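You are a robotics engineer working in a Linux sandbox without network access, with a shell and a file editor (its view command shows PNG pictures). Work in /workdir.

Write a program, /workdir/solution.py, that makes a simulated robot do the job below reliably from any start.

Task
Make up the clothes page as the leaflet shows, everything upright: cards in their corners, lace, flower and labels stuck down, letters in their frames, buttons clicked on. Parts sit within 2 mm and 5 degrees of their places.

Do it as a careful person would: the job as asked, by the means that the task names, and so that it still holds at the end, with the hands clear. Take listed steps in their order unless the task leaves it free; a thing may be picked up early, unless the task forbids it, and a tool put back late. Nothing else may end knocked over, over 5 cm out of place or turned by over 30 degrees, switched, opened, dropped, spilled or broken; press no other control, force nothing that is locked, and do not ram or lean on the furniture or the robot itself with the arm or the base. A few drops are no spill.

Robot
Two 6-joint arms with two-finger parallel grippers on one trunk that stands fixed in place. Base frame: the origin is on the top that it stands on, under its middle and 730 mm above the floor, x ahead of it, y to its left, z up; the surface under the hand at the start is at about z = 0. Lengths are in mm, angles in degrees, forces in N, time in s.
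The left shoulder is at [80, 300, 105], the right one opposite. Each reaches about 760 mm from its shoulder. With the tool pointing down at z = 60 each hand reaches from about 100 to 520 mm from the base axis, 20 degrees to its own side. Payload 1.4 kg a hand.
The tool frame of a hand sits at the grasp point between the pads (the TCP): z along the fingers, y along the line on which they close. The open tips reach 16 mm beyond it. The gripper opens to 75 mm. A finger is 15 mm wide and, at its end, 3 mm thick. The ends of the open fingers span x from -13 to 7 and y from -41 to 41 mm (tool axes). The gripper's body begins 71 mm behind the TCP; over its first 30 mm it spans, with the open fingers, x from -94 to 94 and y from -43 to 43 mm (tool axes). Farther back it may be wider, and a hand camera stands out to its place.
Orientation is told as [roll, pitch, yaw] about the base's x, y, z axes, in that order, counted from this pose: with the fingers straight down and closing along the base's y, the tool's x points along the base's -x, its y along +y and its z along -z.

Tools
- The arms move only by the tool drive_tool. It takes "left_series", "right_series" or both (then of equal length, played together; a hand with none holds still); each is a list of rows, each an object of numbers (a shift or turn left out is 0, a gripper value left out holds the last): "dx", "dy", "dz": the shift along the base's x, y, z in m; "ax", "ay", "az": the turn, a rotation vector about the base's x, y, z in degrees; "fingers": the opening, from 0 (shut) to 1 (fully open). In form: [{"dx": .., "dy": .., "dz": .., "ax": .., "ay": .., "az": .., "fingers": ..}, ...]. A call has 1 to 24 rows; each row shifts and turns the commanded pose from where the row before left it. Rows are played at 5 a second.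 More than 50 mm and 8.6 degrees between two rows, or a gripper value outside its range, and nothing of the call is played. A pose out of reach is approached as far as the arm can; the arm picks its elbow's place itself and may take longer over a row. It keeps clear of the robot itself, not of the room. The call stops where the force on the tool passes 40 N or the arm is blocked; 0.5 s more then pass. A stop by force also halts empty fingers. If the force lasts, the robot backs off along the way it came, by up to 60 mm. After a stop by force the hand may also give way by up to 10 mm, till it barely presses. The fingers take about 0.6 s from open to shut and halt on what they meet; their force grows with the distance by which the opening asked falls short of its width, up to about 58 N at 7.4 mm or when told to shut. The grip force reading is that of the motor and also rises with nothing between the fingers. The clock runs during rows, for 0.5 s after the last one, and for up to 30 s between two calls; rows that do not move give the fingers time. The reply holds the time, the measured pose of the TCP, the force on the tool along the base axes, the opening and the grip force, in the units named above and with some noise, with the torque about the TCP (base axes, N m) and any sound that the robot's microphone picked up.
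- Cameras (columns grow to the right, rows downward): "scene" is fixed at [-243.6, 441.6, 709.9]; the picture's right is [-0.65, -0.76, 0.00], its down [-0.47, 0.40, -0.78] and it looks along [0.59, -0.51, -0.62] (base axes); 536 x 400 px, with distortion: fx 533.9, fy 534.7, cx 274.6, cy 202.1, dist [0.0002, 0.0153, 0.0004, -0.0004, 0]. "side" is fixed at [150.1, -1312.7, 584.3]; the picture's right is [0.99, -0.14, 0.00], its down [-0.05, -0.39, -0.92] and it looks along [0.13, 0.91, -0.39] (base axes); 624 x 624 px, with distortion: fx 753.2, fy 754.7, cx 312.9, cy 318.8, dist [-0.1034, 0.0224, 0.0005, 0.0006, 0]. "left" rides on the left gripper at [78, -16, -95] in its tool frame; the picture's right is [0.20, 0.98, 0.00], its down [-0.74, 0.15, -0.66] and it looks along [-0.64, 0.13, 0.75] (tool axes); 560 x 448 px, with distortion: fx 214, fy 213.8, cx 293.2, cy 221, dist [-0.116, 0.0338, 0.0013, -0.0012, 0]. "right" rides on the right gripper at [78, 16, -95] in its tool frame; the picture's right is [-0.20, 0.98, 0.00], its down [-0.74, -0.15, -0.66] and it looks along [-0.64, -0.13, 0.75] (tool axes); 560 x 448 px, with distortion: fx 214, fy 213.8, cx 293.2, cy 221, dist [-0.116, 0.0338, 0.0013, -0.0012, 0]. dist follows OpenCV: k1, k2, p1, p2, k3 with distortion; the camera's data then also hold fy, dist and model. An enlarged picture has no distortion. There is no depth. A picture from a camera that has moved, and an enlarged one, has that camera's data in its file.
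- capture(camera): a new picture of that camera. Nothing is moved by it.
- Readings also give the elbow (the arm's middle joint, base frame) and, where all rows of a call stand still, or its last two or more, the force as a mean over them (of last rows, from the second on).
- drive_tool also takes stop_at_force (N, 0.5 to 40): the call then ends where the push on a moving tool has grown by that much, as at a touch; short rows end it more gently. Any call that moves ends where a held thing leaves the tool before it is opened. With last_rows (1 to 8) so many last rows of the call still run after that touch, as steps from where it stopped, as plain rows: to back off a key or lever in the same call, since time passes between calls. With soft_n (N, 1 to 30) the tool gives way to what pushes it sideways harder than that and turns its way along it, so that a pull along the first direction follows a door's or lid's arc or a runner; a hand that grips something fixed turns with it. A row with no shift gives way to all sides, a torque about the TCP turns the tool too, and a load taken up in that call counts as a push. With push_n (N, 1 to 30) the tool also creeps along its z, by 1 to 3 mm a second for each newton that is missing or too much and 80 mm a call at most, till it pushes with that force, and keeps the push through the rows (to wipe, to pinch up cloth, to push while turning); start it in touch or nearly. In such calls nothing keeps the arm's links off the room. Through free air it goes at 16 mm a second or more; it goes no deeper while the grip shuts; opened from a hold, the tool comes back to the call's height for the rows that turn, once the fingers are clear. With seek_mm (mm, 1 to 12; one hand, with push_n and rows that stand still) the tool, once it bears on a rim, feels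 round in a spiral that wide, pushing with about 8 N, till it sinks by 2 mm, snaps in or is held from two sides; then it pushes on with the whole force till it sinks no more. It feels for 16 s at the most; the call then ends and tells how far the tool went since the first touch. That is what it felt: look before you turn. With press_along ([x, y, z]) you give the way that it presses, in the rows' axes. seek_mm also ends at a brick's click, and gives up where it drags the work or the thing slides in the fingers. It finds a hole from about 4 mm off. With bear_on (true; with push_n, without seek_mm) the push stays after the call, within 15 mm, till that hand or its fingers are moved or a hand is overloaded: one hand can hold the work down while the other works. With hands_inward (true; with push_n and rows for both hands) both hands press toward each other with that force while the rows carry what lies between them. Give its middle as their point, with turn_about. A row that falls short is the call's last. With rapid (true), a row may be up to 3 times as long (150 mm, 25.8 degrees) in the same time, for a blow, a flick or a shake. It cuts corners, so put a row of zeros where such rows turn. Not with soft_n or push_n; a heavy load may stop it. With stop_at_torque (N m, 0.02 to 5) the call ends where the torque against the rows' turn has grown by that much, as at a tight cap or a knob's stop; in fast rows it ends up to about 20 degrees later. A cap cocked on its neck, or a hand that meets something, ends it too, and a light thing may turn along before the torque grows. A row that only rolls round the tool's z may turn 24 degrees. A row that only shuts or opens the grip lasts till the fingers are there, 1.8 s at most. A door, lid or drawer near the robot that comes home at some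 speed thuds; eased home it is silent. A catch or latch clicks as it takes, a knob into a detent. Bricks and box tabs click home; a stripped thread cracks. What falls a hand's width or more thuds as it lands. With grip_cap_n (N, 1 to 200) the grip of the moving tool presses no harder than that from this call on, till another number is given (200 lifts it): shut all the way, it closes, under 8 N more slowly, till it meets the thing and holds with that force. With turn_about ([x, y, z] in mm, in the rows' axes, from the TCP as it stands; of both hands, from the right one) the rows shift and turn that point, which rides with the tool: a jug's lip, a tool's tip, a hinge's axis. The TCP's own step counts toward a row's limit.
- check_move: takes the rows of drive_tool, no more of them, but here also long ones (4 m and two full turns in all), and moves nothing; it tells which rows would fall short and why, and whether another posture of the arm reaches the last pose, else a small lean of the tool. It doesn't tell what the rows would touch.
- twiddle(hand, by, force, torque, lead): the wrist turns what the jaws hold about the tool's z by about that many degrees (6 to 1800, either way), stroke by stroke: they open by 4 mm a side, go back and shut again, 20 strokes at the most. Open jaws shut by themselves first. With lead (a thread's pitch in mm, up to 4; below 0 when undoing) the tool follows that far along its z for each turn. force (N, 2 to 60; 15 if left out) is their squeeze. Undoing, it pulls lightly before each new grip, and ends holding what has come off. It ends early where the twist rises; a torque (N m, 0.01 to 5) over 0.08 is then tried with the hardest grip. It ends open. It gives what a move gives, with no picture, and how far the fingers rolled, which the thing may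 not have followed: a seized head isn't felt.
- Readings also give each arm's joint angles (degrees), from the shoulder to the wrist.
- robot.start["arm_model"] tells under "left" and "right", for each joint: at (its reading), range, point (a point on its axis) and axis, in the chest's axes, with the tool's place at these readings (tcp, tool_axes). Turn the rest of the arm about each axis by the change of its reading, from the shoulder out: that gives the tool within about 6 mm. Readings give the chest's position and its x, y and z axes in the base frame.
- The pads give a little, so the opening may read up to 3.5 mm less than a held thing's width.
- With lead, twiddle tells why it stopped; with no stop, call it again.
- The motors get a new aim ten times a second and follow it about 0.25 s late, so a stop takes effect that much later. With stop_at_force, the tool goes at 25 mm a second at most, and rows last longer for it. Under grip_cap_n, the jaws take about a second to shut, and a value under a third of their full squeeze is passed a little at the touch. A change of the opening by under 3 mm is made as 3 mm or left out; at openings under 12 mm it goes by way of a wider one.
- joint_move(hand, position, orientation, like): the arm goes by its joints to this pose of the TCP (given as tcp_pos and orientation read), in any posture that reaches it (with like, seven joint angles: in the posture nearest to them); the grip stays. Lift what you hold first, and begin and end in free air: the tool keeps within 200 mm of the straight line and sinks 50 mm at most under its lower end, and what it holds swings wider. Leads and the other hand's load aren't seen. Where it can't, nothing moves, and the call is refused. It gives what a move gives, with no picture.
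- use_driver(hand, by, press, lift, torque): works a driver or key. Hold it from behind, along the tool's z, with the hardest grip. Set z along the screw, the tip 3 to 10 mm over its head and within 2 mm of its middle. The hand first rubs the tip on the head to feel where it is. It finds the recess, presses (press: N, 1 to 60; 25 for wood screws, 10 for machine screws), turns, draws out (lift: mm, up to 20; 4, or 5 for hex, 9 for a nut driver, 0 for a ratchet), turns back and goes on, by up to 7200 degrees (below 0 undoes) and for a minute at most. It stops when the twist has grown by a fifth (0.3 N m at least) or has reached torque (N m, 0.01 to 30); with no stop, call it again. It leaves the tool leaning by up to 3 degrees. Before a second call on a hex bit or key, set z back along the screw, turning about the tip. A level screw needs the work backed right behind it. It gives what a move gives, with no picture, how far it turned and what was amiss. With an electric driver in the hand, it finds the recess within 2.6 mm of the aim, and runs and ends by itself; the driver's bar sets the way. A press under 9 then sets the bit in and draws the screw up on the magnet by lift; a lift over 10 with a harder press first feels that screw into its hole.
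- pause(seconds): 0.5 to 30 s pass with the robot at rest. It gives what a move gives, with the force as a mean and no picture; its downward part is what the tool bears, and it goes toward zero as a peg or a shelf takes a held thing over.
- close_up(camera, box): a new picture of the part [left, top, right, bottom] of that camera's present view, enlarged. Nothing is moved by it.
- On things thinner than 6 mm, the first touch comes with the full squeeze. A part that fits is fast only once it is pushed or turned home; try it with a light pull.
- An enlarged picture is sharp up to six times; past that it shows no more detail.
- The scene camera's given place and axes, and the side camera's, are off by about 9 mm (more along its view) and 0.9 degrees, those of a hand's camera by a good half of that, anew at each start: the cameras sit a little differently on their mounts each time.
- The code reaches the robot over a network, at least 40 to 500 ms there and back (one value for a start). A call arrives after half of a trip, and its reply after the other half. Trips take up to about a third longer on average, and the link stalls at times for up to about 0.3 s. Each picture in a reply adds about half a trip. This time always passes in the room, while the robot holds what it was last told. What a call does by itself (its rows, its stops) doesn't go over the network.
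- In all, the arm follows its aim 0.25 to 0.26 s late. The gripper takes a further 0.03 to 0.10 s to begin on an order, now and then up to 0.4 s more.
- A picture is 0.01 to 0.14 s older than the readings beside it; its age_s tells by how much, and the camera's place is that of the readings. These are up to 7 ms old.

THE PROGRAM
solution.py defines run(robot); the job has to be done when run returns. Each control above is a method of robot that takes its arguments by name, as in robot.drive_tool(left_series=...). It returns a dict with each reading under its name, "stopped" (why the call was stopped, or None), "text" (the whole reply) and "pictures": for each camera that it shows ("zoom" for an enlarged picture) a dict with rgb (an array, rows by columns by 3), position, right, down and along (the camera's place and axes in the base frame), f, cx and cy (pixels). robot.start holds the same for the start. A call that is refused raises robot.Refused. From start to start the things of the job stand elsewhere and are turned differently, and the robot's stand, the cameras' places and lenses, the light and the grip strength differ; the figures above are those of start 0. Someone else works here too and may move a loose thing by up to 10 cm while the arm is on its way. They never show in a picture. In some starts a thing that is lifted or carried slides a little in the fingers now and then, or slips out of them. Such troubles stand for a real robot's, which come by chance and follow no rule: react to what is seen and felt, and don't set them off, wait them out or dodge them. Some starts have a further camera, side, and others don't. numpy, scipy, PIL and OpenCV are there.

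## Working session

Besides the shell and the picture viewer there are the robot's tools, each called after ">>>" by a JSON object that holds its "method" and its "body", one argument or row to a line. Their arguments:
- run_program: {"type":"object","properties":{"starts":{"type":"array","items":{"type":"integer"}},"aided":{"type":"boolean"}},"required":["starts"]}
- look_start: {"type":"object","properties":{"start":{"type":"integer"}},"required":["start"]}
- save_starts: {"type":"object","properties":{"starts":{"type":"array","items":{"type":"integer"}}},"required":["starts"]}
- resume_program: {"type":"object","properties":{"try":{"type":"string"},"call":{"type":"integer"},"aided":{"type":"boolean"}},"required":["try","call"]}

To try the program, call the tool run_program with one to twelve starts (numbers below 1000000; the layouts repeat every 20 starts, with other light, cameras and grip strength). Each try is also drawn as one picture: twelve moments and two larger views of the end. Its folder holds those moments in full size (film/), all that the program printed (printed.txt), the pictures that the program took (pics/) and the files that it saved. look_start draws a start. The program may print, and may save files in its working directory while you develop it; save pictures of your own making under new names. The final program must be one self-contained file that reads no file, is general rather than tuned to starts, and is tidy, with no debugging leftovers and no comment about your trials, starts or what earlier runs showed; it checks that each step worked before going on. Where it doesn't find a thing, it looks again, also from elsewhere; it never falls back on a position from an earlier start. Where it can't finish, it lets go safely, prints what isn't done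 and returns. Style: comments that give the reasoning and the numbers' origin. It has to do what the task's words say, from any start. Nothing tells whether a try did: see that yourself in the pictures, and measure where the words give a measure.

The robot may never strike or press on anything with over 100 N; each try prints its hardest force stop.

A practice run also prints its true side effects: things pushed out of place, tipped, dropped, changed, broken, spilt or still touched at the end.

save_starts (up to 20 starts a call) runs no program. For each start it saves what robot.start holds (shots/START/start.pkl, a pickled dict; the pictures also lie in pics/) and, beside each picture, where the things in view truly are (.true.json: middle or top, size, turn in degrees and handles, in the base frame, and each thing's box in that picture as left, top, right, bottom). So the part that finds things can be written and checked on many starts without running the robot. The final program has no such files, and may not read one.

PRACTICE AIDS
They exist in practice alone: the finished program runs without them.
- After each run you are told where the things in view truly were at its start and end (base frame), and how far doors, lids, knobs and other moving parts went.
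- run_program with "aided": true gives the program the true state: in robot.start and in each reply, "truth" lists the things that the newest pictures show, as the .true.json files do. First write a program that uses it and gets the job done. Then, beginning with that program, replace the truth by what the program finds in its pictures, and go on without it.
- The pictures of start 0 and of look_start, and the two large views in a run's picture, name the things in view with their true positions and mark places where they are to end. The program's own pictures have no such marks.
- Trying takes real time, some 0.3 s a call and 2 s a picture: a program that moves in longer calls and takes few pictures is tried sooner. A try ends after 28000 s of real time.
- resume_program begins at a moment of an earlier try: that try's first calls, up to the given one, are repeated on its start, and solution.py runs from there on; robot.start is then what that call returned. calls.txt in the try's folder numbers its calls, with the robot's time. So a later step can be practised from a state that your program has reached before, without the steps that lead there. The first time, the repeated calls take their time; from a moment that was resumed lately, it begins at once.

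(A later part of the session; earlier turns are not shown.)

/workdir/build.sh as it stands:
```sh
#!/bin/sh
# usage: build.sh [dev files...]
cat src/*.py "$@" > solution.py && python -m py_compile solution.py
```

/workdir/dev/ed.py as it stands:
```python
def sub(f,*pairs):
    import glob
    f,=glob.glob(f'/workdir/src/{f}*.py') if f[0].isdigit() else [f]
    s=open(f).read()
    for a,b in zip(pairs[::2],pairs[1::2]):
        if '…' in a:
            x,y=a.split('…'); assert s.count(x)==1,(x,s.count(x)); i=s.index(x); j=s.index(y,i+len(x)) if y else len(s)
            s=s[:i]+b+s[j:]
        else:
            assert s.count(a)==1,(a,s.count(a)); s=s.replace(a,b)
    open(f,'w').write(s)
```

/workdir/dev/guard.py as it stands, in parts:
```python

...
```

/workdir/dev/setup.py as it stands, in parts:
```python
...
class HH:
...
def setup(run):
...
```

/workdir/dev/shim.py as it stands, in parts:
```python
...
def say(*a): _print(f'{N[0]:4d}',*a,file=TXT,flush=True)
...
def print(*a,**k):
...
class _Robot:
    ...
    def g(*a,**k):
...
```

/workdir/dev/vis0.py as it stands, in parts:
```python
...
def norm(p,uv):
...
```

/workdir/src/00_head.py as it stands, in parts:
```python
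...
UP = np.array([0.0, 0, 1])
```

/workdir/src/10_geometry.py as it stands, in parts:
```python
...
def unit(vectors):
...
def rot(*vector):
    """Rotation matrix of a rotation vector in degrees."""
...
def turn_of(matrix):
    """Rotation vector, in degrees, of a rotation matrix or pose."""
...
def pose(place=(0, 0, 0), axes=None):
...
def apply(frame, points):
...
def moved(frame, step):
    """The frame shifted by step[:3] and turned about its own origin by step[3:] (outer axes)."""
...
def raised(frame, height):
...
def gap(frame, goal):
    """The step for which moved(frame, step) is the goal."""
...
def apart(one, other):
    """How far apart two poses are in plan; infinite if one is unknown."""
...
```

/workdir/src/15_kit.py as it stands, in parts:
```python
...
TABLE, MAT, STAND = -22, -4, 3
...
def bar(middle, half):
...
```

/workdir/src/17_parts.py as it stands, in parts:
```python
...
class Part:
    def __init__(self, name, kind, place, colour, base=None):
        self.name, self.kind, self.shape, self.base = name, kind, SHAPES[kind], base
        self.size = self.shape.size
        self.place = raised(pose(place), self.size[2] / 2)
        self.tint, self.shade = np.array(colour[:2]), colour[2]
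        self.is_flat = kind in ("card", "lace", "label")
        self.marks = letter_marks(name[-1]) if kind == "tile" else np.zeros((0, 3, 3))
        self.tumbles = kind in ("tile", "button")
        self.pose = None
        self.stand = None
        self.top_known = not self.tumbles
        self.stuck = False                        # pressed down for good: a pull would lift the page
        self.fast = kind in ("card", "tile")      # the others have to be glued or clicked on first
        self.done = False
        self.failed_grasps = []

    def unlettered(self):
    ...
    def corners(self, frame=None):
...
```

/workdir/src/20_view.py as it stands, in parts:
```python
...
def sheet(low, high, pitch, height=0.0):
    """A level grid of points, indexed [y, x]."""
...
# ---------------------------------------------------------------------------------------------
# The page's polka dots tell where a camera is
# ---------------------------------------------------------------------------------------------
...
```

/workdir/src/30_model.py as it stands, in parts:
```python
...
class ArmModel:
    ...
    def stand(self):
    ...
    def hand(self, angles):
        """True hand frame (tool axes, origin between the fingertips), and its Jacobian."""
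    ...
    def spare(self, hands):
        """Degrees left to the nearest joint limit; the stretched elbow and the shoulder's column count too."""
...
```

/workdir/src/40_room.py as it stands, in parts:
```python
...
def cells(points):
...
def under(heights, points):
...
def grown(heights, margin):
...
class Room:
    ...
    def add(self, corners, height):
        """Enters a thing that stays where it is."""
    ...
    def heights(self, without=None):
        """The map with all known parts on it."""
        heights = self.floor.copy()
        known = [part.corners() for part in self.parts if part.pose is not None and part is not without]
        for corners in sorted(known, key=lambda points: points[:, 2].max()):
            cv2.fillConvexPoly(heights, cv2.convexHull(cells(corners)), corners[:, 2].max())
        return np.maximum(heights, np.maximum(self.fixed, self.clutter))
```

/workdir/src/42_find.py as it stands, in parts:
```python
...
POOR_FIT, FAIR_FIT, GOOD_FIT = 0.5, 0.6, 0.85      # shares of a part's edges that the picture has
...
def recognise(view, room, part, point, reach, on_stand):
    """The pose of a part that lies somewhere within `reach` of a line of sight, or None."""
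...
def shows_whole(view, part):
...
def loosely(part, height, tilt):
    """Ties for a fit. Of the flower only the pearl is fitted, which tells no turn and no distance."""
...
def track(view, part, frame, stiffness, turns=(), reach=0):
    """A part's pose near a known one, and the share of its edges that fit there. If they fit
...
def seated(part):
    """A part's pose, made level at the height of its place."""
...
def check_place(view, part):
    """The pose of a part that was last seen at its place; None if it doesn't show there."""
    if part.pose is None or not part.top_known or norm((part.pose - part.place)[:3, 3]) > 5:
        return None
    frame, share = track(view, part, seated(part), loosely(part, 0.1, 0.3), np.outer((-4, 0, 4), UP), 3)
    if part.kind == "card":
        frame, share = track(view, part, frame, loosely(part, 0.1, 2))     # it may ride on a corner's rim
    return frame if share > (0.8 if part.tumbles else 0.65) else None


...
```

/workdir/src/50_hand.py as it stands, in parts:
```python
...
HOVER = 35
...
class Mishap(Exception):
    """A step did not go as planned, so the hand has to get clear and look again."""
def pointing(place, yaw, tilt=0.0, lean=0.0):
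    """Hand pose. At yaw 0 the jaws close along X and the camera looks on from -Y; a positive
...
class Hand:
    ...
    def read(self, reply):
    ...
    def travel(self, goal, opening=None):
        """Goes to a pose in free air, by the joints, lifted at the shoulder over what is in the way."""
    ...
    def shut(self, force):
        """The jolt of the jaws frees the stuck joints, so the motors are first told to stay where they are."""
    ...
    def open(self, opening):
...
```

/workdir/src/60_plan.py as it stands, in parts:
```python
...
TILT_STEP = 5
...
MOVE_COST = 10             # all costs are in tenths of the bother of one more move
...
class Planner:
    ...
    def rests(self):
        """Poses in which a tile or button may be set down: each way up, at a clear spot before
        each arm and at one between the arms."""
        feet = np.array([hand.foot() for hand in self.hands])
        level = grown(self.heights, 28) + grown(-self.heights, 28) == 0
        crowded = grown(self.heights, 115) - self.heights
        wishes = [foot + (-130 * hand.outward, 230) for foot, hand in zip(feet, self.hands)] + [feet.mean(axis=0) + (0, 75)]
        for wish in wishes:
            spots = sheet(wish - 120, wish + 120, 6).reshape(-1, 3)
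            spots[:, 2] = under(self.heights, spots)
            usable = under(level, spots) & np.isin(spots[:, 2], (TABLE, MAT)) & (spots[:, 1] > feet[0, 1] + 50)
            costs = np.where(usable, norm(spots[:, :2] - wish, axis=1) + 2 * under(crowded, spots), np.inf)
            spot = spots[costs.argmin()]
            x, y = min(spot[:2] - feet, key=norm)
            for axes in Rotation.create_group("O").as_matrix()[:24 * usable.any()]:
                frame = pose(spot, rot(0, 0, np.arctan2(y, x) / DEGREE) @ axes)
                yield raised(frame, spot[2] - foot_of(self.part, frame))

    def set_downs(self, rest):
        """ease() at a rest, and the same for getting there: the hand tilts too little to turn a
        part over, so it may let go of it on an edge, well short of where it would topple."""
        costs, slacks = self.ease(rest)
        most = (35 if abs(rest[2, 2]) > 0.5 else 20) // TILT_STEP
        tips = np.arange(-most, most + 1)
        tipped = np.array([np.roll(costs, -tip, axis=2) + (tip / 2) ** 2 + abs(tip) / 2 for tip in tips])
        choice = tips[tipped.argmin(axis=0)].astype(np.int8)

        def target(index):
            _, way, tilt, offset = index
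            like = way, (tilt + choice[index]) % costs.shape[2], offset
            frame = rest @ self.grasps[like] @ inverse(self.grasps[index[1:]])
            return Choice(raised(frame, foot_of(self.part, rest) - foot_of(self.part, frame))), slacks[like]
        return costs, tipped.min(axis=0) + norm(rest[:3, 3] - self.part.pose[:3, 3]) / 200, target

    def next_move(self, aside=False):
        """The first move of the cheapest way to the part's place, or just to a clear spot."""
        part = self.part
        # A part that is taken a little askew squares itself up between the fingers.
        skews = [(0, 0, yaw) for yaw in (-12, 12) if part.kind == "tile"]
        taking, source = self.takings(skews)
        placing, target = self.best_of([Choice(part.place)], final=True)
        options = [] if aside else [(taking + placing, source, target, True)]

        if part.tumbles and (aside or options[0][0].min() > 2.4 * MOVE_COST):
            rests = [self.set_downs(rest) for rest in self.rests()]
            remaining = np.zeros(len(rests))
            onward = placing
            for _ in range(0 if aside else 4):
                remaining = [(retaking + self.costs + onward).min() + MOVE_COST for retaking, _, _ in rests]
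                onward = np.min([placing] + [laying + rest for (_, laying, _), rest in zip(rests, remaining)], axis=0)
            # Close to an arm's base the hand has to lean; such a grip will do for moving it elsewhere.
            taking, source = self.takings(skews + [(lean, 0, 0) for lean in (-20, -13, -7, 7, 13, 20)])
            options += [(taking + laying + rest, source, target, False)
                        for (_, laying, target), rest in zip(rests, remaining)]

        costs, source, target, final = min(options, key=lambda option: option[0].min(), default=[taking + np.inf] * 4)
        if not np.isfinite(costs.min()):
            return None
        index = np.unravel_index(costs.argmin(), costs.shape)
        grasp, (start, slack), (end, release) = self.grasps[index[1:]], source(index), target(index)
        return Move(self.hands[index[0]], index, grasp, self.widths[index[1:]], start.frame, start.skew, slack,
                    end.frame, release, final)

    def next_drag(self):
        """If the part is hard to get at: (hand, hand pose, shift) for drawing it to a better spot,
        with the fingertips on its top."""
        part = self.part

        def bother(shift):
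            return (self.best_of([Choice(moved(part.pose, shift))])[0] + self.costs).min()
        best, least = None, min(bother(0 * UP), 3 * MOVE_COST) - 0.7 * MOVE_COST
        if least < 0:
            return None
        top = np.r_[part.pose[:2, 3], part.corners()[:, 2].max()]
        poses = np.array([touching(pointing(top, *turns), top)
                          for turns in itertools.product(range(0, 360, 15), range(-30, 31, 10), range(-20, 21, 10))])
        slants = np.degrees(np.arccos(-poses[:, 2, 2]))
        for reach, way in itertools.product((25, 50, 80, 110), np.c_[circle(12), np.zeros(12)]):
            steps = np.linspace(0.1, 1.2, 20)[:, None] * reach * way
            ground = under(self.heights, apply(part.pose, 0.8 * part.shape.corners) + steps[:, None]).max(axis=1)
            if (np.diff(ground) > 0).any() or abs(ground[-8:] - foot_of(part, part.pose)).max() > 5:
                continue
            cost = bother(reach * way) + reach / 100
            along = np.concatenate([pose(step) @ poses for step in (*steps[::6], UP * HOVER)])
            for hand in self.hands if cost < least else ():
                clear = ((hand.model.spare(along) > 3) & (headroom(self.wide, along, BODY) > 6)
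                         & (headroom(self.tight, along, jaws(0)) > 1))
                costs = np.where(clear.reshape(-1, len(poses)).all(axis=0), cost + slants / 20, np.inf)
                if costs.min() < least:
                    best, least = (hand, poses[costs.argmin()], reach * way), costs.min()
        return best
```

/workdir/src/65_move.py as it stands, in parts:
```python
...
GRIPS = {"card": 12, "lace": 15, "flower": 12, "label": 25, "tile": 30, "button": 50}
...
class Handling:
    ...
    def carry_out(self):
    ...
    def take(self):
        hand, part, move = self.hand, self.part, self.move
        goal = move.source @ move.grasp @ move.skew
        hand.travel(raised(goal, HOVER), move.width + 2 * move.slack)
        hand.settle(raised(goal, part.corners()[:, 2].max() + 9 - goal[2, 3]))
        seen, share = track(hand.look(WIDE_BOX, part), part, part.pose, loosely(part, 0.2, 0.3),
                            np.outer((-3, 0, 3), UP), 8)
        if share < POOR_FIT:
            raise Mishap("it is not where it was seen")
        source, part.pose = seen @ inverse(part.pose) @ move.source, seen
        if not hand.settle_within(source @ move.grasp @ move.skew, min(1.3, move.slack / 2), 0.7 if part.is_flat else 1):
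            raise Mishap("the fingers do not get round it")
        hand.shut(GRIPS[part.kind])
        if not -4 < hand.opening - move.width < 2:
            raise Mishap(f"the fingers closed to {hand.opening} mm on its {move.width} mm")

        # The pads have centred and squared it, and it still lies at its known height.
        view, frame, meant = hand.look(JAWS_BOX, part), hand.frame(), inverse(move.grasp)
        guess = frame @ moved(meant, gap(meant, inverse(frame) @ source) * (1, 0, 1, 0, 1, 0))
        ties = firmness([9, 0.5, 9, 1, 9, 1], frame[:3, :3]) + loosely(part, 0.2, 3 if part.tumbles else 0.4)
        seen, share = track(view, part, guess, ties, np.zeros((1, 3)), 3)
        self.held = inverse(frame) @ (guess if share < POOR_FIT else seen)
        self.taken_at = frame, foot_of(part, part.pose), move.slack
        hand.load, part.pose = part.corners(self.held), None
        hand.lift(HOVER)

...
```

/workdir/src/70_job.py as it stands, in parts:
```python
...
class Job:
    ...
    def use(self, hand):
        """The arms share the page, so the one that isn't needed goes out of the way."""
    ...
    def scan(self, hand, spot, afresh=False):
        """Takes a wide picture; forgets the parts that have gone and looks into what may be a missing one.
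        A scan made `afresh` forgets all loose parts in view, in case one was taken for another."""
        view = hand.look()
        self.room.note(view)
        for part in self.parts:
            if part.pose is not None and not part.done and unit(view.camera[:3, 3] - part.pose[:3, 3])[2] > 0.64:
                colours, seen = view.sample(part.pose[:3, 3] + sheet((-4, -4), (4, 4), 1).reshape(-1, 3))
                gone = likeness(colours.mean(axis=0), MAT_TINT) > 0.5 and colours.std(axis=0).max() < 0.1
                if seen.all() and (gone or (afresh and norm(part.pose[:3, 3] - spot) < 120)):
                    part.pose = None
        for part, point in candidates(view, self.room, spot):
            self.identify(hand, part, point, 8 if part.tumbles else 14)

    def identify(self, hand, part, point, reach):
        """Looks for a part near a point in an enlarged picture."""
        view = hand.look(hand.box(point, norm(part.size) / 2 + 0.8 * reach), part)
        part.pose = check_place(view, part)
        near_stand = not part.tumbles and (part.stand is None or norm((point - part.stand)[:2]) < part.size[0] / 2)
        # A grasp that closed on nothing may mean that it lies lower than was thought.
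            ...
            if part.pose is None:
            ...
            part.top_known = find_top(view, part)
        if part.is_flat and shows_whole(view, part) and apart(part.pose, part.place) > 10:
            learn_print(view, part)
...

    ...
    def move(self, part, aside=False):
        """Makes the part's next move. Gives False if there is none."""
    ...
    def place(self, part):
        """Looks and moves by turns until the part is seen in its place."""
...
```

View /workdir/v/a.png

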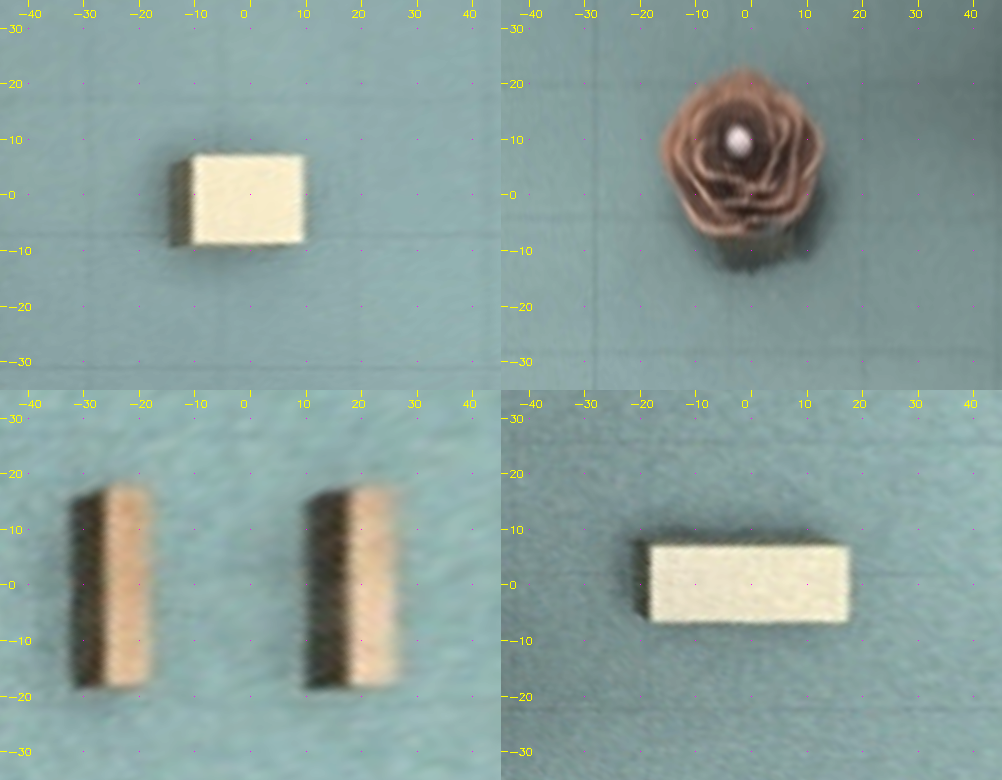

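```bash
cd /workdir && cat > /tmp/e.py <<'E'
exec(open('/workdir/dev/ed.py').read())
sub('15','''# The page's polka dots''','''# The blocks on which the parts are laid out, from each part's middle.
STANDS = {"card": [bar((x, 0), (4, 18)) for x in (-22, 22)], "lace": [bar((0, 0), (18, 7))],
          "flower": [bar((0, 0), 10)], "label": [bar((0, 0), (10, 8))]}

# The page's polka dots''')
sub('17','''        self.stuck = False  ''','''        self.handled = False
        self.stuck = False  ''')
sub('65','''        hand.shut(GRIPS[part.kind])
''','''        part.handled = True
        hand.shut(GRIPS[part.kind])
''')
sub('70','''        part.pose = check_place(view, part)
        near_stand…        # Buttons are all alike''','''        # Its print is noted anew at each look until it is picked up, for the last look is the closest.
        is_new = part.is_flat and not part.handled
        sought = part.unlettered() if is_new else part
        part.pose = check_place(view, part)
        near_stand = not part.tumbles and (part.stand is None or norm((point - part.stand)[:2]) < part.size[0] / 2)
        # A grasp that closed on nothing may mean that it lies lower than was thought.
        for on_stand in ((True, False), (False, True))[len(part.failed_grasps) % 3 == 2] if near_stand else (False,):
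            if part.pose is None:
                part.pose = recognise(view, self.room, sought, point, reach, on_stand)
                if on_stand and not part.handled and shows_whole(view, part):
                    part.stand = part.pose[:3, 3]
''','''        if part.is_flat and shows_whole(view, part) and apart(part.pose, part.place) > 10:''','''        if is_new and shows_whole(view, part):''')
sub('40','''        known = [part''','''        for part in self.parts:
            for low, high in () if part.stand is None else part.stand[:2] + STANDS[part.kind]:
                cv2.rectangle(heights, cells(low), cells(high), STAND, -1)
        known = [part''')
sub('42','''    frame, share = track(view, part, seated(part), loosely(part, 0.1, 0.3), np.outer((-4, 0, 4), UP), 3)
''','''    ties = loosely(part, 0.1, 0.3)
    frame, share = track(view, part, seated(part), ties, np.outer((-4, 0, 4), UP), 3)
    # A fine print draws the fit in only from close by.
    for shift in sheet((-1.4, -1.4), (1.5, 1.5), 1.4).reshape(-1, 3) if share < GOOD_FIT else ():
        frame, share = max((frame, share), track(view, part, moved(part.place, shift), ties), key=lambda fit: fit[1])
''')
E
python /tmp/e.py; sed -n '/^def sheet/,/^$/p' src/*.py
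cat > dev/drops.py <<'E'
# planner coverage for dropped flat parts
exec(open('/workdir/dev/setup.py').read())
from scipy.optimize import linprog
HOME={'outfit card':(-205,115.8),'floral card':(-330,15.8),'style card':(-205,15.8),'brands card':(-330,115.8),'lace':(-309.6,-79.2),'flower':(-194.7,-79.2),'grey label':(260,.8),'red label':(345,.8),'black label':(175,.8)}
def drop(room,p,xy,yaw):
    H=room.heights(without=p); g=sheet(-p.size[:2]/2,p.size[:2]/2,1).reshape(-1,3)@rot(0,0,yaw).T
    h=under(H,g+(*xy,0)); r=linprog([0,0,1],-np.c_[g[:,:2],np.ones(len(g))],-h,bounds=(None,None)); a,b,c=r.x
    n=unit(np.array([-a,-b,1])); x=rot(0,0,yaw)[:,0]; x=unit(x+UP*(a*x[0]+b*x[1]))
    return pose(np.r_[xy,c]+n*p.size[2]/2,np.c_[x,np.cross(n,x),n])
def scene(P,k):
    for i,p in enumerate(P):
        if p.name in HOME:
            p.stand=np.r_[HOME[p.name],3.]; p.done=i<k; p.pose=p.place if i<k else pose((*HOME[p.name],3+p.size[2]/2))
if __name__=='__main__':
  rng=np.random.default_rng(1); bad=0; n=0; ks=collections.Counter()
  for run in ('023_start53','023_start43','023_start51'):
    P,room,hands=setup(run)
    for k in (0,1,2,3,4,6,7,8):
        for t in range(int(sys.argv[1])):
            scene(P,k); p=P[k]; s=rng.uniform(0,.95); xy=np.array(HOME[p.name])*(1-s)+s*p.place[:2,3]+rng.normal(0,10,2)+(0,30*np.sin(np.pi*s))
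            yaw=rng.normal(0,12); p.pose=drop(room,p,xy,yaw); n+=1
            pl=Planner(room,hands,p); m=pl.next_move(); kind='direct' if m and m.final else 'rest' if m else 'drag' if pl.next_drag() else 'none'; ks[kind]+=1
            if kind=='none': print(run[-2:],p.name[:6],p.pose[:3,3],turn_of(p.pose),end='; ')
  print('\n',ks)
E
timeout 550 python dev/drops.py 8 | sed 's/  */ /g; s/\. / /g'
```

```text
def sheet(low, high, pitch, height=0.0):
    """A level grid of points, indexed [y, x]."""
    x, y = np.meshgrid(*(np.arange(a, b + pitch / 2, pitch) for a, b in zip(low, high)))
    return np.dstack([x, y, np.full(x.shape, height)])

53 floral [-166 53 8.] [-17 0 1.]; 53 floral [-155 52 8.] [-18 1 -6.]; 53 lace [-214 -28 1.] [19 1 6.]; 53 red la [328 1 4.] [ 2 -15 -14.]; 53 red la [295 3 3.] [-0 12 1.]; 53 red la [308 3 -1.] [-0 0 -2.]; 53 black [135 6 3.] [ -2 -10 -19.]; 53 black [117 -3 7.] [ 0 22 -1.]; 43 lace [-158 -4 2.] [24 3 13.]; 43 red la [ 99 -21 7.] [ -0 -13 -3.]; 43 red la [215 11 6.] [-1 18 7.]; 43 black [122 13 5.] [ 2 17 14.]; 43 black [130 6 4.] [-0 14 0.]; 43 black [138 -6 3.] [ 1 -11 8.]; 43 black [ 98 -19 7.] [ 1 -12 -7.]; 51 floral [-240 56 7.] [-17 -0 2.]; 51 red la [212 -11 6.] [ 1 19 -6.]; 51 red la [220 -1 3.] [ 2 -10 -27.]; 51 red la [219 9 -1.] [ -0 0 -14.]; 51 red la [303 11 -1.] [ 0 0 11.]; 51 red la [304 -5 2.] [ 1 -10 12.]; 51 black [149 -7 4.] [ 1 -15 7.]; 
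 Counter({'direct': 166, 'none': 22, 'drag': 4})
```

```bash
cd /workdir && cat > /tmp/e.py <<'E'
exec(open('/workdir/dev/ed.py').read())
sub('60','''        upright, shifts = [], (0, -2, 2, -4.5, 4.5)…    hands = np.array([pose(axes=way)''','''        # Grips that are off the middle or shallow are for a part that has fallen beside something.
        offsets = list(itertools.product((0, -2, 2, -4.5, 4.5, -8, 8, -13, 13), np.array([0, 0.2, 0.35]) * min(size[2], 8)))
        upright = []
        for tilt in range(-35, 36, TILT_STEP):
            hand = pointing((0, 0, 0), 0, tilt)
            hand = raised(hand, lowest - apply(hand, pad)[:, 2].min())
            placed = apply(hand, pad)
            middle = placed[placed[:, 2] < size[2] / 2, 1].mean()
            upright.append([moved(hand, (0, shift - middle, rise)) for shift, rise in offsets])
        rooms = [5 if kind == "flower" else abs(way[:, 1]) @ size / 2 for way in ways]
        costs = [[[abs(shift) / 2 + 6 * rise if abs(shift) < room else np.inf for shift, rise in offsets]] for room in rooms]
''')
E
python /tmp/e.py; time timeout 550 python dev/drops.py 8 | sed 's/  */ /g; s/\. / /g'
```

```text
53 red la [308 3 -1.] [-0 0 -2.]; 53 black [135 6 3.] [ -2 -10 -19.]; 43 black [130 6 4.] [-0 14 0.]; 43 black [138 -6 3.] [ 1 -11 8.]; 51 red la [220 -1 3.] [ 2 -10 -27.]; 51 red la [219 9 -1.] [ -0 0 -14.]; 51 red la [303 11 -1.] [ 0 0 11.]; 
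 Counter({'direct': 184, 'none': 7, 'drag': 1})
real	0m18.937s
user	0m18.351s
sys	0m0.249s
```

```bash
cd /workdir && cat > /tmp/e.py <<'E'
exec(open('/workdir/dev/ed.py').read())
sub('60','''        """Poses in which a tile or button may be set down: each way up, at a clear spot before
        each arm and at one between the arms."""''','''        """Poses in which the part may be set down, at a clear spot before each arm and at one
        between the arms; a tile or button any way up."""''',
'''        level = grown(self.heights, 28) + grown(-self.heights, 28) == 0
''','''        margin = int(self.part.size[0] / 2) + 19
        level = grown(self.heights, margin) + grown(-self.heights, margin) == 0
        turns = Rotation.create_group("O" if self.part.tumbles else "C8").as_matrix()
''','''Rotation.create_group("O").as_matrix()[:24 * usable.any()]:''','''turns if usable.any() else ():''',
'''        most = (35 if abs(rest[2, 2]) > 0.5 else 20) // TILT_STEP''','''        most = self.part.tumbles * (35 if abs(rest[2, 2]) > 0.5 else 20) // TILT_STEP''',
'''        if part.tumbles and (aside or options[0][0].min() > 2.4 * MOVE_COST):''','''        if aside or options[0][0].min() > (2.4 if part.tumbles else 9) * MOVE_COST:''',
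'''[(lean, 0, 0) for lean in (-20, -13, -7, 7, 13, 20)])''','''[(lean, 0, 0) for lean in (-20, -13, -7, 7, 13, 20) if part.tumbles])''')
E
python /tmp/e.py; time timeout 550 python dev/drops.py 16 | sed 's/  */ /g; s/\. / /g'
```

```text
53 floral [-217 53 8.] [-18 0 3.]; 
 Counter({'direct': 367, 'rest': 12, 'drag': 4, 'none': 1})
real	0m50.136s
user	0m48.834s
sys	0m0.312s
```

```bash
cd /workdir && cat > /tmp/e.py <<'E'
exec(open('/workdir/dev/ed.py').read())
sub('70','''        if part.tumbles and (drag := planner.next_drag()):…    def make_room''','''        move = planner.next_move(aside or not part.top_known)
        drag = planner.next_drag() if part.tumbles or not move else None
        if drag:
            hand, start, shift = drag
            self.use(hand).drag(start, shift)
            part.pose = moved(part.pose, shift)
        elif move:
            self.use(move.hand)
            Handling(part, move).carry_out()
        return bool(drag or move)

''')
sub('60','''        top = np.r_[part.pose[:2, 3], part.corners()[:, 2].max()]
''','''        top = np.r_[part.pose[:2, 3], part.corners()[:, 2].max()]
        if part.is_flat:
            top = apply(part.pose, UP * part.size[2] / 2)
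''')
E
python /tmp/e.py
cat > dev/exp24.py <<'E'

# dev: drop each part once on its way, on purpose, to exercise the recovery
import os
_S=int(os.path.basename(os.getcwd()).split('start')[1]); _R=np.random.default_rng(_S); _D=set(); _put=Handling.put
def put(s):
    p,h=s.part,s.hand
    if p.name in _D or _R.random()>.7: return _put(s)
    _D.add(p.name); a=h.frame(); b=raised(s.move.target@s.move.grasp,HOVER)
    most=1 if not p.base or (_S%4==0 and p.kind=='label') else max(0,(abs(a[0,3])-105-p.size[0]/2)/abs(a[0,3]-b[0,3]))
    f=_R.uniform(0,most); g=moved(a,gap(a,b)*f+np.r_[_R.normal(0,8,2),0,0,0,_R.normal(0,6)])
    h.travel(g if h.model.spare([g])[0]>2 else moved(a,gap(a,b)*f)); h.open(min(75,h.opening+8)); h.open(0); say('## DROP',p.name,h.frame()[:3,3])
    raise Mishap('dropped')
Handling.put=put
def make_up(s):
    for _, parts in itertools.groupby(s.parts[:9], lambda part: part.kind):
        for part in list(parts) * 2:
            if not part.done and (part.base is None or part.base.done): s.place(part)
Job.make_up=make_up; MAXCALLS[0]=900
E
./build.sh dev/guard.py dev/shim.py dev/exp24.py
```

```text
(no output)
```

>>> {"method": "run_program", "body": {
  "starts": [60,61,62,63,64,65,66,67],
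  "aided": true
}}

```text
start 60: the program ran to its end; ended at 1344 s after 649 calls; force stops 0; side effects: none; picture: runs/024_start60/film.png
truly, at the start (base frame, mm): outfit card middle [453.0, 135.0, 28.0], turned -90.0 degrees; floral card middle [353.0, 260.0, 28.0], turned -90.0 degrees; style card middle [353.0, 135.0, 28.0], turned -90.0 degrees; brands card middle [453.0, 260.0, 28.0], turned -90.0 degrees; lace trim middle [258.0, 240.0, 27.0], turned -90.0 degrees; peach flower middle [258.0, 125.0, 33.0], turned -90.0 degrees; clothing label middle [338.0, -330.0, 28.0], turned -90.0 degrees; clothing label middle [338.0, -415.0, 28.0], turned -90.0 degrees; clothing label middle [338.0, -245.0, 28.0], turned -90.0 degrees; letter tile middle [461.0, -291.0, 24.0], turned 74.0 degrees; letter tile middle [425.0, -382.0, 24.0], turned -59.0 degrees; letter tile middle [327.0, -458.0, 24.0], turned 11.0 degrees; letter tile middle [490.0, -32.0, 24.0], turned -87.0 degrees; letter tile middle [482.0, -505.0, 6.0], turned -175.0 degrees; letter tile middle [466.0, -212.0, 24.0], turned -100.0 degrees; letter tile middle [557.0, -300.0, 9.0], turned 71.0 degrees
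truly, at the end (base frame, mm): outfit card middle [363.0, -12.0, 25.0], turned -90.0 degrees; floral card middle [363.0, -100.0, 25.0], turned -90.0 degrees; style card middle [283.0, -12.0, 25.0], turned -90.0 degrees; brands card middle [282.0, -99.0, 25.0], turned -90.0 degrees; lace trim middle [363.0, -98.0, 29.0], turned -90.0 degrees; peach flower middle [364.0, -79.0, 39.0], turned -90.0 degrees; clothing label middle [300.0, -92.0, 30.0], turned -90.0 degrees; clothing label middle [282.0, -91.0, 30.0], turned -90.0 degrees; clothing label middle [265.0, -91.0, 30.0], turned -90.0 degrees; letter tile middle [461.0, -291.0, 24.0], turned 74.0 degrees; letter tile middle [425.0, -382.0, 24.0], turned -59.0 degrees; letter tile middle [327.0, -458.0, 24.0], turned 11.0 degrees; letter tile middle [490.0, -32.0, 24.0], turned -87.0 degrees; letter tile middle [482.0, -505.0, 6.0], turned -175.0 degrees; letter tile middle [466.0, -212.0, 24.0], turned -100.0 degrees; letter tile middle [557.0, -300.0, 9.0], turned 71.0 degrees
Not done: letter C, letter L, letter O, letter T, letter H, letter E, letter S, button 1, button 2, button 3, button 4
calls 649 cpu 62 wall 1019 MB 284

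start 61: the program ran to its end; ended at 811 s after 488 calls; force stops 0; side effects: none; picture: runs/024_start61/film.png
truly, at the start (base frame, mm): outfit card middle [453.0, 135.0, 28.0], turned -90.0 degrees; floral card middle [353.0, 260.0, 28.0], turned -90.0 degrees; style card middle [353.0, 135.0, 28.0], turned -90.0 degrees; brands card middle [453.0, 260.0, 28.0], turned -90.0 degrees; lace trim middle [258.0, 240.0, 27.0], turned -90.0 degrees; peach flower middle [258.0, 125.0, 33.0], turned -90.0 degrees; clothing label middle [338.0, -330.0, 28.0], turned -90.0 degrees; clothing label middle [338.0, -415.0, 28.0], turned -90.0 degrees; clothing label middle [338.0, -245.0, 28.0], turned -90.0 degrees; letter tile middle [388.0, -490.0, 6.0], turned -57.0 degrees; letter tile middle [509.0, -431.0, 24.0], turned 76.0 degrees; letter tile middle [480.0, -368.0, 24.0], turned 6.0 degrees; letter tile middle [379.0, -200.0, 24.0], turned -77.0 degrees; letter tile middle [429.0, -423.0, 24.0], turned 19.0 degrees; letter tile middle [484.0, -258.0, 24.0], turned 179.0 degrees; letter tile middle [466.0, -331.0, 24.0], turned 87.0 degrees
truly, at the end (base frame, mm): outfit card middle [363.0, -13.0, 25.0], turned -90.0 degrees; floral card middle [363.0, -98.0, 25.0], turned -90.0 degrees; style card middle [283.0, -12.0, 25.0], turned -90.0 degrees; brands card middle [283.0, -98.0, 25.0], turned -90.0 degrees; lace trim middle [364.0, -98.0, 29.0], turned -90.0 degrees; peach flower middle [363.0, -81.0, 39.0], turned -83.0 degrees; clothing label middle [300.0, -90.0, 30.0], turned -90.0 degrees; clothing label middle [282.0, -90.0, 30.0], turned -90.0 degrees; clothing label middle [265.0, -90.0, 30.0], turned -90.0 degrees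; letter tile middle [388.0, -490.0, 6.0], turned -57.0 degrees; letter tile middle [509.0, -431.0, 24.0], turned 76.0 degrees; letter tile middle [480.0, -368.0, 24.0], turned 6.0 degrees; letter tile middle [379.0, -200.0, 24.0], turned -77.0 degrees; letter tile middle [429.0, -423.0, 24.0], turned 19.0 degrees; letter tile middle [484.0, -258.0, 24.0], turned 179.0 degrees; letter tile middle [466.0, -331.0, 24.0], turned 87.0 degrees
Not done: letter C, letter L, letter O, letter T, letter H, letter E, letter S, button 1, button 2, button 3, button 4
calls 488 cpu 48 wall 666 MB 286

start 62: the program ran to its end; ended at 1611 s after 901 calls; force stops 0; side effects: none; picture: runs/024_start62/film.png
truly, at the start (base frame, mm): outfit card middle [453.0, 185.0, 28.0], turned -90.0 degrees; floral card middle [353.0, 310.0, 28.0], turned -90.0 degrees; style card middle [353.0, 185.0, 28.0], turned -90.0 degrees; brands card middle [453.0, 310.0, 28.0], turned -90.0 degrees; lace trim middle [258.0, 290.0, 27.0], turned -90.0 degrees; peach flower middle [258.0, 175.0, 33.0], turned -90.0 degrees; clothing label middle [338.0, -280.0, 28.0], turned -90.0 degrees; clothing label middle [338.0, -365.0, 28.0], turned -90.0 degrees; clothing label middle [338.0, -195.0, 28.0], turned -90.0 degrees; letter tile middle [525.0, -270.0, 9.0], turned -121.0 degrees; letter tile middle [297.0, -425.0, 9.0], turned -102.0 degrees; letter tile middle [480.0, -359.0, 24.0], turned -42.0 degrees; letter tile middle [377.0, -199.0, 24.0], turned -113.0 degrees; letter tile middle [499.0, -398.0, 24.0], turned 13.0 degrees; letter tile middle [494.0, -148.0, 24.0], turned -104.0 degrees; letter tile middle [460.0, -268.0, 24.0], turned 86.0 degrees
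truly, at the end (base frame, mm): outfit card middle [363.0, 37.0, 25.0], turned -90.0 degrees; floral card middle [364.0, -49.0, 25.0], turned -90.0 degrees; style card middle [283.0, 36.0, 25.0], turned -90.0 degrees; brands card middle [283.0, -49.0, 25.0], turned -90.0 degrees; lace trim middle [365.0, -49.0, 29.0], turned -90.0 degrees; peach flower middle [365.0, -30.0, 39.0], turned -87.0 degrees; clothing label middle [321.0, -219.0, 25.0], turned -71.0 degrees; clothing label middle [282.0, -40.0, 30.0], turned -90.0 degrees; clothing label middle [265.0, -41.0, 30.0], turned -91.0 degrees; letter tile middle [525.0, -270.0, 9.0], turned -121.0 degrees; letter tile middle [297.0, -425.0, 9.0], turned -102.0 degrees; letter tile middle [480.0, -359.0, 24.0], turned -42.0 degrees; letter tile middle [377.0, -199.0, 24.0], turned -113.0 degrees; letter tile middle [499.0, -398.0, 24.0], turned 13.0 degrees; letter tile middle [494.0, -148.0, 24.0], turned -104.0 degrees; letter tile middle [460.0, -268.0, 24.0], turned 86.0 degrees
 if N[0]>MAXCALLS[0]: raise RuntimeError('too many calls')
                         ^^^^^^^^^^^^^^^^^^^^^^^^^^^^^^^^^^^^
RuntimeError: too many calls

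calls 901 cpu 176 wall 1369 MB 328

start 63: the program ran to its end; ended at 1571 s after 901 calls; force stops 0; side effects: none; picture: runs/024_start63/film.png
truly, at the start (base frame, mm): outfit card middle [453.0, 235.0, 28.0], turned -90.0 degrees; floral card middle [353.0, 360.0, 28.0], turned -90.0 degrees; style card middle [353.0, 235.0, 28.0], turned -90.0 degrees; brands card middle [453.0, 360.0, 28.0], turned -90.0 degrees; lace trim middle [258.0, 340.0, 27.0], turned -90.0 degrees; peach flower middle [258.0, 225.0, 33.0], turned -90.0 degrees; clothing label middle [338.0, -230.0, 28.0], turned -90.0 degrees; clothing label middle [338.0, -315.0, 28.0], turned -90.0 degrees; clothing label middle [338.0, -145.0, 28.0], turned -90.0 degrees; letter tile middle [522.0, -332.0, 9.0], turned -88.0 degrees; letter tile middle [506.0, -261.0, 24.0], turned 63.0 degrees; letter tile middle [328.0, -374.0, 9.0], turned -5.0 degrees; letter tile middle [392.0, -108.0, 24.0], turned -145.0 degrees; letter tile middle [396.0, -225.0, 24.0], turned -41.0 degrees; letter tile middle [465.0, -37.0, 24.0], turned 92.0 degrees; letter tile middle [436.0, -357.0, 24.0], turned 106.0 degrees
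truly, at the end (base frame, mm): outfit card middle [363.0, 87.0, 25.0], turned -90.0 degrees; floral card middle [367.0, 229.0, 33.0], turned -76.0 degrees; style card middle [353.0, 235.0, 28.0], turned -90.0 degrees; brands card middle [356.0, 191.0, 37.0], turned -93.0 degrees; lace trim middle [258.0, 340.0, 27.0], turned -90.0 degrees; peach flower middle [258.0, 225.0, 33.0], turned -90.0 degrees; clothing label middle [338.0, -230.0, 28.0], turned -90.0 degrees; clothing label middle [338.0, -315.0, 28.0], turned -90.0 degrees; clothing label middle [338.0, -145.0, 28.0], turned -90.0 degrees; letter tile middle [522.0, -332.0, 9.0], turned -88.0 degrees; letter tile middle [506.0, -261.0, 24.0], turned 63.0 degrees; letter tile middle [328.0, -374.0, 9.0], turned -5.0 degrees; letter tile middle [392.0, -108.0, 24.0], turned -145.0 degrees; letter tile middle [396.0, -225.0, 24.0], turned -41.0 degrees; letter tile middle [465.0, -37.0, 24.0], turned 92.0 degrees; letter tile middle [436.0, -357.0, 24.0], turned 106.0 degrees
 if N[0]>MAXCALLS[0]: raise RuntimeError('too many calls')
                         ^^^^^^^^^^^^^^^^^^^^^^^^^^^^^^^^^^^^
RuntimeError: too many calls

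calls 901 cpu 160 wall 1166 MB 330

start 64: the program ran to its end; ended at 881 s after 516 calls; force stops 0; side effects: none; picture: runs/024_start64/film.png
truly, at the start (base frame, mm): outfit card middle [453.0, 135.0, 28.0], turned -90.0 degrees; floral card middle [353.0, 260.0, 28.0], turned -90.0 degrees; style card middle [353.0, 135.0, 28.0], turned -90.0 degrees; brands card middle [453.0, 260.0, 28.0], turned -90.0 degrees; lace trim middle [258.0, 240.0, 27.0], turned -90.0 degrees; peach flower middle [258.0, 125.0, 33.0], turned -90.0 degrees; clothing label middle [338.0, -330.0, 28.0], turned -90.0 degrees; clothing label middle [338.0, -415.0, 28.0], turned -90.0 degrees; clothing label middle [338.0, -245.0, 28.0], turned -90.0 degrees; letter tile middle [390.0, -440.0, 24.0], turned -88.0 degrees; letter tile middle [493.0, -295.0, 24.0], turned 120.0 degrees; letter tile middle [468.0, -446.0, 24.0], turned 12.0 degrees; letter tile middle [496.0, 25.0, 24.0], turned 121.0 degrees; letter tile middle [442.0, -412.0, 24.0], turned 74.0 degrees; letter tile middle [478.0, -191.0, 24.0], turned -75.0 degrees; letter tile middle [524.0, -368.0, 6.0], turned -90.0 degrees
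truly, at the end (base frame, mm): outfit card middle [363.0, -13.0, 25.0], turned -90.0 degrees; floral card middle [364.0, -100.0, 25.0], turned -90.0 degrees; style card middle [283.0, -13.0, 25.0], turned -90.0 degrees; brands card middle [284.0, -100.0, 25.0], turned -90.0 degrees; lace trim middle [364.0, -99.0, 29.0], turned -90.0 degrees; peach flower middle [364.0, -80.0, 39.0], turned -90.0 degrees; clothing label middle [300.0, -93.0, 30.0], turned -90.0 degrees; clothing label middle [283.0, -92.0, 30.0], turned -90.0 degrees; clothing label middle [268.0, -93.0, 30.0], turned -90.0 degrees; letter tile middle [390.0, -440.0, 24.0], turned -88.0 degrees; letter tile middle [493.0, -295.0, 24.0], turned 120.0 degrees; letter tile middle [468.0, -446.0, 24.0], turned 12.0 degrees; letter tile middle [496.0, 25.0, 24.0], turned 121.0 degrees; letter tile middle [442.0, -412.0, 24.0], turned 74.0 degrees; letter tile middle [478.0, -191.0, 24.0], turned -74.0 degrees; letter tile middle [524.0, -368.0, 6.0], turned -90.0 degrees
Not done: grey label, black label, letter C, letter L, letter O, letter T, letter H, letter E, letter S, button 1, button 2, button 3, button 4
calls 516 cpu 51 wall 710 MB 288

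start 65: the program ran to its end; ended at 1518 s after 901 calls; force stops 0; side effects: none; picture: runs/024_start65/film.png
truly, at the start (base frame, mm): outfit card middle [453.0, 185.0, 28.0], turned -90.0 degrees; floral card middle [353.0, 310.0, 28.0], turned -90.0 degrees; style card middle [353.0, 185.0, 28.0], turned -90.0 degrees; brands card middle [453.0, 310.0, 28.0], turned -90.0 degrees; lace trim middle [258.0, 290.0, 27.0], turned -90.0 degrees; peach flower middle [258.0, 175.0, 33.0], turned -90.0 degrees; clothing label middle [338.0, -280.0, 28.0], turned -90.0 degrees; clothing label middle [338.0, -365.0, 28.0], turned -90.0 degrees; clothing label middle [338.0, -195.0, 28.0], turned -90.0 degrees; letter tile middle [505.0, -250.0, 24.0], turned 127.0 degrees; letter tile middle [488.0, -343.0, 24.0], turned -94.0 degrees; letter tile middle [411.0, -388.0, 24.0], turned 109.0 degrees; letter tile middle [369.0, -198.0, 24.0], turned -146.0 degrees; letter tile middle [437.0, -266.0, 24.0], turned -100.0 degrees; letter tile middle [408.0, -197.0, 24.0], turned -106.0 degrees; letter tile middle [451.0, -403.0, 24.0], turned -150.0 degrees
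truly, at the end (base frame, mm): outfit card middle [363.0, 37.0, 25.0], turned -90.0 degrees; floral card middle [364.0, -49.0, 25.0], turned -90.0 degrees; style card middle [283.0, 38.0, 25.0], turned -90.0 degrees; brands card middle [282.0, -48.0, 25.0], turned -90.0 degrees; lace trim middle [363.0, -49.0, 29.0], turned -90.0 degrees; peach flower middle [363.0, -31.0, 39.0], turned -88.0 degrees; clothing label middle [321.0, -225.0, 25.0], turned -82.0 degrees; clothing label middle [282.0, -41.0, 30.0], turned -90.0 degrees; clothing label middle [265.0, -40.0, 30.0], turned -89.0 degrees; letter tile middle [505.0, -250.0, 24.0], turned 127.0 degrees; letter tile middle [488.0, -343.0, 24.0], turned -94.0 degrees; letter tile middle [411.0, -388.0, 24.0], turned 110.0 degrees; letter tile middle [369.0, -198.0, 24.0], turned -146.0 degrees; letter tile middle [437.0, -266.0, 24.0], turned -100.0 degrees; letter tile middle [408.0, -197.0, 24.0], turned -106.0 degrees; letter tile middle [451.0, -403.0, 24.0], turned -150.0 degrees
 if N[0]>MAXCALLS[0]: raise RuntimeError('too many calls')
                         ^^^^^^^^^^^^^^^^^^^^^^^^^^^^^^^^^^^^
RuntimeError: too many calls

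calls 901 cpu 155 wall 1234 MB 312

start 66: the program ran to its end; ended at 991 s after 548 calls; force stops 0; side effects: none; picture: runs/024_start66/film.png
truly, at the start (base frame, mm): outfit card middle [453.0, 135.0, 28.0], turned -90.0 degrees; floral card middle [353.0, 260.0, 28.0], turned -90.0 degrees; style card middle [353.0, 135.0, 28.0], turned -90.0 degrees; brands card middle [453.0, 260.0, 28.0], turned -90.0 degrees; lace trim middle [258.0, 240.0, 27.0], turned -90.0 degrees; peach flower middle [258.0, 125.0, 33.0], turned -90.0 degrees; clothing label middle [338.0, -330.0, 28.0], turned -90.0 degrees; clothing label middle [338.0, -415.0, 28.0], turned -90.0 degrees; clothing label middle [338.0, -245.0, 28.0], turned -90.0 degrees; letter tile middle [451.0, -526.0, 6.0], turned -159.0 degrees; letter tile middle [429.0, -396.0, 24.0], turned 146.0 degrees; letter tile middle [484.0, -473.0, 10.0], turned 119.0 degrees; letter tile middle [484.0, 48.0, 24.0], turned -136.0 degrees; letter tile middle [478.0, -381.0, 24.0], turned 32.0 degrees; letter tile middle [494.0, -189.0, 24.0], turned 109.0 degrees; letter tile middle [402.0, -350.0, 24.0], turned -18.0 degrees
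truly, at the end (base frame, mm): outfit card middle [364.0, -13.0, 25.0], turned -90.0 degrees; floral card middle [363.0, -99.0, 25.0], turned -90.0 degrees; style card middle [283.0, -13.0, 25.0], turned -90.0 degrees; brands card middle [283.0, -98.0, 25.0], turned -90.0 degrees; lace trim middle [364.0, -99.0, 29.0], turned -90.0 degrees; peach flower middle [364.0, -80.0, 39.0], turned -93.0 degrees; clothing label middle [300.0, -90.0, 30.0], turned -90.0 degrees; clothing label middle [283.0, -90.0, 30.0], turned -90.0 degrees; clothing label middle [265.0, -91.0, 30.0], turned -90.0 degrees; letter tile middle [451.0, -526.0, 6.0], turned -159.0 degrees; letter tile middle [429.0, -396.0, 24.0], turned 145.0 degrees; letter tile middle [484.0, -473.0, 10.0], turned 119.0 degrees; letter tile middle [484.0, 48.0, 24.0], turned -136.0 degrees; letter tile middle [478.0, -381.0, 24.0], turned 32.0 degrees; letter tile middle [494.0, -189.0, 24.0], turned 109.0 degrees; letter tile middle [402.0, -350.0, 24.0], turned -18.0 degrees
Not done: letter C, letter L, letter O, letter T, letter H, letter E, letter S, button 1, button 2, button 3, button 4
calls 548 cpu 59 wall 812 MB 334

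start 67: the program ran to its end; ended at 961 s after 547 calls; force stops 0; side effects: none; picture: runs/024_start67/film.png
truly, at the start (base frame, mm): outfit card middle [453.0, 135.0, 28.0], turned -90.0 degrees; floral card middle [353.0, 260.0, 28.0], turned -90.0 degrees; style card middle [353.0, 135.0, 28.0], turned -90.0 degrees; brands card middle [453.0, 260.0, 28.0], turned -90.0 degrees; lace trim middle [258.0, 240.0, 27.0], turned -90.0 degrees; peach flower middle [258.0, 125.0, 33.0], turned -90.0 degrees; clothing label middle [338.0, -330.0, 28.0], turned -90.0 degrees; clothing label middle [338.0, -415.0, 28.0], turned -90.0 degrees; clothing label middle [338.0, -245.0, 28.0], turned -90.0 degrees; letter tile middle [478.0, -438.0, 24.0], turned 111.0 degrees; letter tile middle [433.0, -477.0, 6.0], turned -65.0 degrees; letter tile middle [472.0, -360.0, 24.0], turned -33.0 degrees; letter tile middle [494.0, -124.0, 24.0], turned 22.0 degrees; letter tile middle [524.0, -394.0, 9.0], turned -47.0 degrees; letter tile middle [463.0, -50.0, 24.0], turned -77.0 degrees; letter tile middle [496.0, -313.0, 24.0], turned 76.0 degrees
truly, at the end (base frame, mm): outfit card middle [364.0, -13.0, 25.0], turned -90.0 degrees; floral card middle [364.0, -99.0, 25.0], turned -90.0 degrees; style card middle [283.0, -13.0, 25.0], turned -90.0 degrees; brands card middle [283.0, -98.0, 25.0], turned -90.0 degrees; lace trim middle [364.0, -100.0, 29.0], turned -90.0 degrees; peach flower middle [363.0, -82.0, 39.0], turned -95.0 degrees; clothing label middle [300.0, -91.0, 30.0], turned -90.0 degrees; clothing label middle [282.0, -90.0, 30.0], turned -90.0 degrees; clothing label middle [266.0, -91.0, 30.0], turned -90.0 degrees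; letter tile middle [478.0, -438.0, 24.0], turned 111.0 degrees; letter tile middle [433.0, -477.0, 6.0], turned -65.0 degrees; letter tile middle [472.0, -360.0, 24.0], turned -33.0 degrees; letter tile middle [494.0, -124.0, 24.0], turned 22.0 degrees; letter tile middle [524.0, -394.0, 9.0], turned -47.0 degrees; letter tile middle [463.0, -50.0, 24.0], turned -77.0 degrees; letter tile middle [496.0, -313.0, 24.0], turned 76.0 degrees
Not done: letter C, letter L, letter O, letter T, letter H, letter E, letter S, button 1, button 2, button 3, button 4
calls 547 cpu 51 wall 780 MB 285
```

```bash
cd /workdir; ./sm 024 16 | grep -v "OVER\|dropped\|Not done" | cut -c1-70
```

```text
== 024_start60 moves 25
130 DROP outfit card [-200. 100.8 33.2]
171 DROP floral card [29.5 20.9 40.3]
213 DROP style card [-199.5 14.8 39.4]
260 DROP brands card [-135.7 29.4 35.3]
284 brands card: it sits so in the fingers that they would touch down 
328 DROP lace [-227.3 -70.2 40.1]
413 DROP grey label [121.4 -29.6 39.6]
423 x3 grey label: it is not where it was seen
460 grey label: it sits so in the fingers that they would touch down f
509 DROP red label [281.2 -12.3 34.7]
== 024_start61 moves 15
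129 DROP outfit card [-96.2 36.6 33.2]
258 lace: (left hand): the held thing left the tool
308 DROP flower [-169.7 -59.3 40.8]
352 DROP grey label [252.1 0.5 38.5]
398 DROP red label [302.7 -11. 37. ]
444 DROP black label [172.1 -19.4 37.6]
== 024_start62 moves 14
133 DROP outfit card [-98.6 44.5 31.6]
218 DROP style card [-88.8 -62.6 37.2]
269 DROP brands card [-256.3 89. 32.9]
320 DROP lace [-240.4 -59.6 38.6]
380 DROP flower [-147.3 -52.8 44.5]
427 DROP grey label [198.9 -4.7 37.5]
571 x2 FAILED grey label None
if N[0]>MAXCALLS[0]: raise RuntimeError('too many calls')
RuntimeError: too many calls
== 024_start63 moves 12
124 DROP outfit card [-75.5 25.7 33.8]
135 outfit card: it is not where it was seen
175 DROP floral card [-199. 29.1 37.9]
185 x7 floral card: it is not where it was seen
233 FAILED floral card [-228.9 5.7 1.4 -0.1 0. 13.6]
312 FAILED style card None
326 DROP brands card [-160.9 19. 35.4]
403 FAILED brands card None
480 FAILED floral card None
557 FAILED style card None
634 FAILED brands card None
722 FAILED floral card None
== 024_start64 moves 15
158 DROP floral card [-300.6 22.2 38.8]
234 DROP brands card [-281. 91. 35.5]
280 DROP lace [-308.6 -75.4 39. ]
353 DROP grey label [115.5 -26.4 39.2]
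387 FAILED grey label [ 2.1 -0.7 -0. 0. -0. 0. ]
400 DROP red label [ 61.5 -53.2 39.3]
448 DROP black label [ 27.4 -82.1 39.2]
483 FAILED black label [ 1.9 1.2 -0. 0. -0. -0.3]
487 FAILED grey label [ 2. -0.5 -0. 0. 0. 0.2]
491 FAILED black label [ 1.9 1.2 -0. 0. -0. -0.4]
== 024_start65 moves 23
128 DROP outfit card [-121.1 54.8 31.6]
168 DROP floral card [-278.7 6.2 37.6]
178 x7 floral card: it is not where it was seen
226 FAILED floral card [-310.8 -17.9 -0.9 -1.1 -3.8 1.1]
267 brands card: (left hand): the held thing left the tool
364 DROP flower [-166.2 -55.8 45. ]
406 DROP grey label [205.2 -9. 40.7]
516 FAILED grey label None
563 DROP black label [123.3 -24.7 39.7]
573 x2 black label: it is not where it was seen
726 FAILED grey label None
== 024_start66 moves 15
149 DROP floral card [-310.8 6. 39. ]
194 DROP style card [-138.1 -14.1 38.7]
238 DROP brands card [-73.4 -0. 39.9]
282 DROP lace [-231. -38.5 38.7]
332 DROP flower [-175.8 -70.6 40.6]
470 DROP red label [243.1 -35.9 40.1]
== 024_start67 moves 18
129 DROP outfit card [-190.3 100.3 32.3]
173 DROP floral card [-214. 7.9 37.4]
217 DROP style card [-198.6 2.6 35.4]
288 DROP lace [-241.6 -68. 41.4]
337 DROP flower [-171.5 -65.1 41.1]
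414 DROP red label [318.3 -10.7 38.8]
440 x2 red label: it sits so in the fingers that they would touch down
503 DROP black label [164.6 -9.5 38.2]
```

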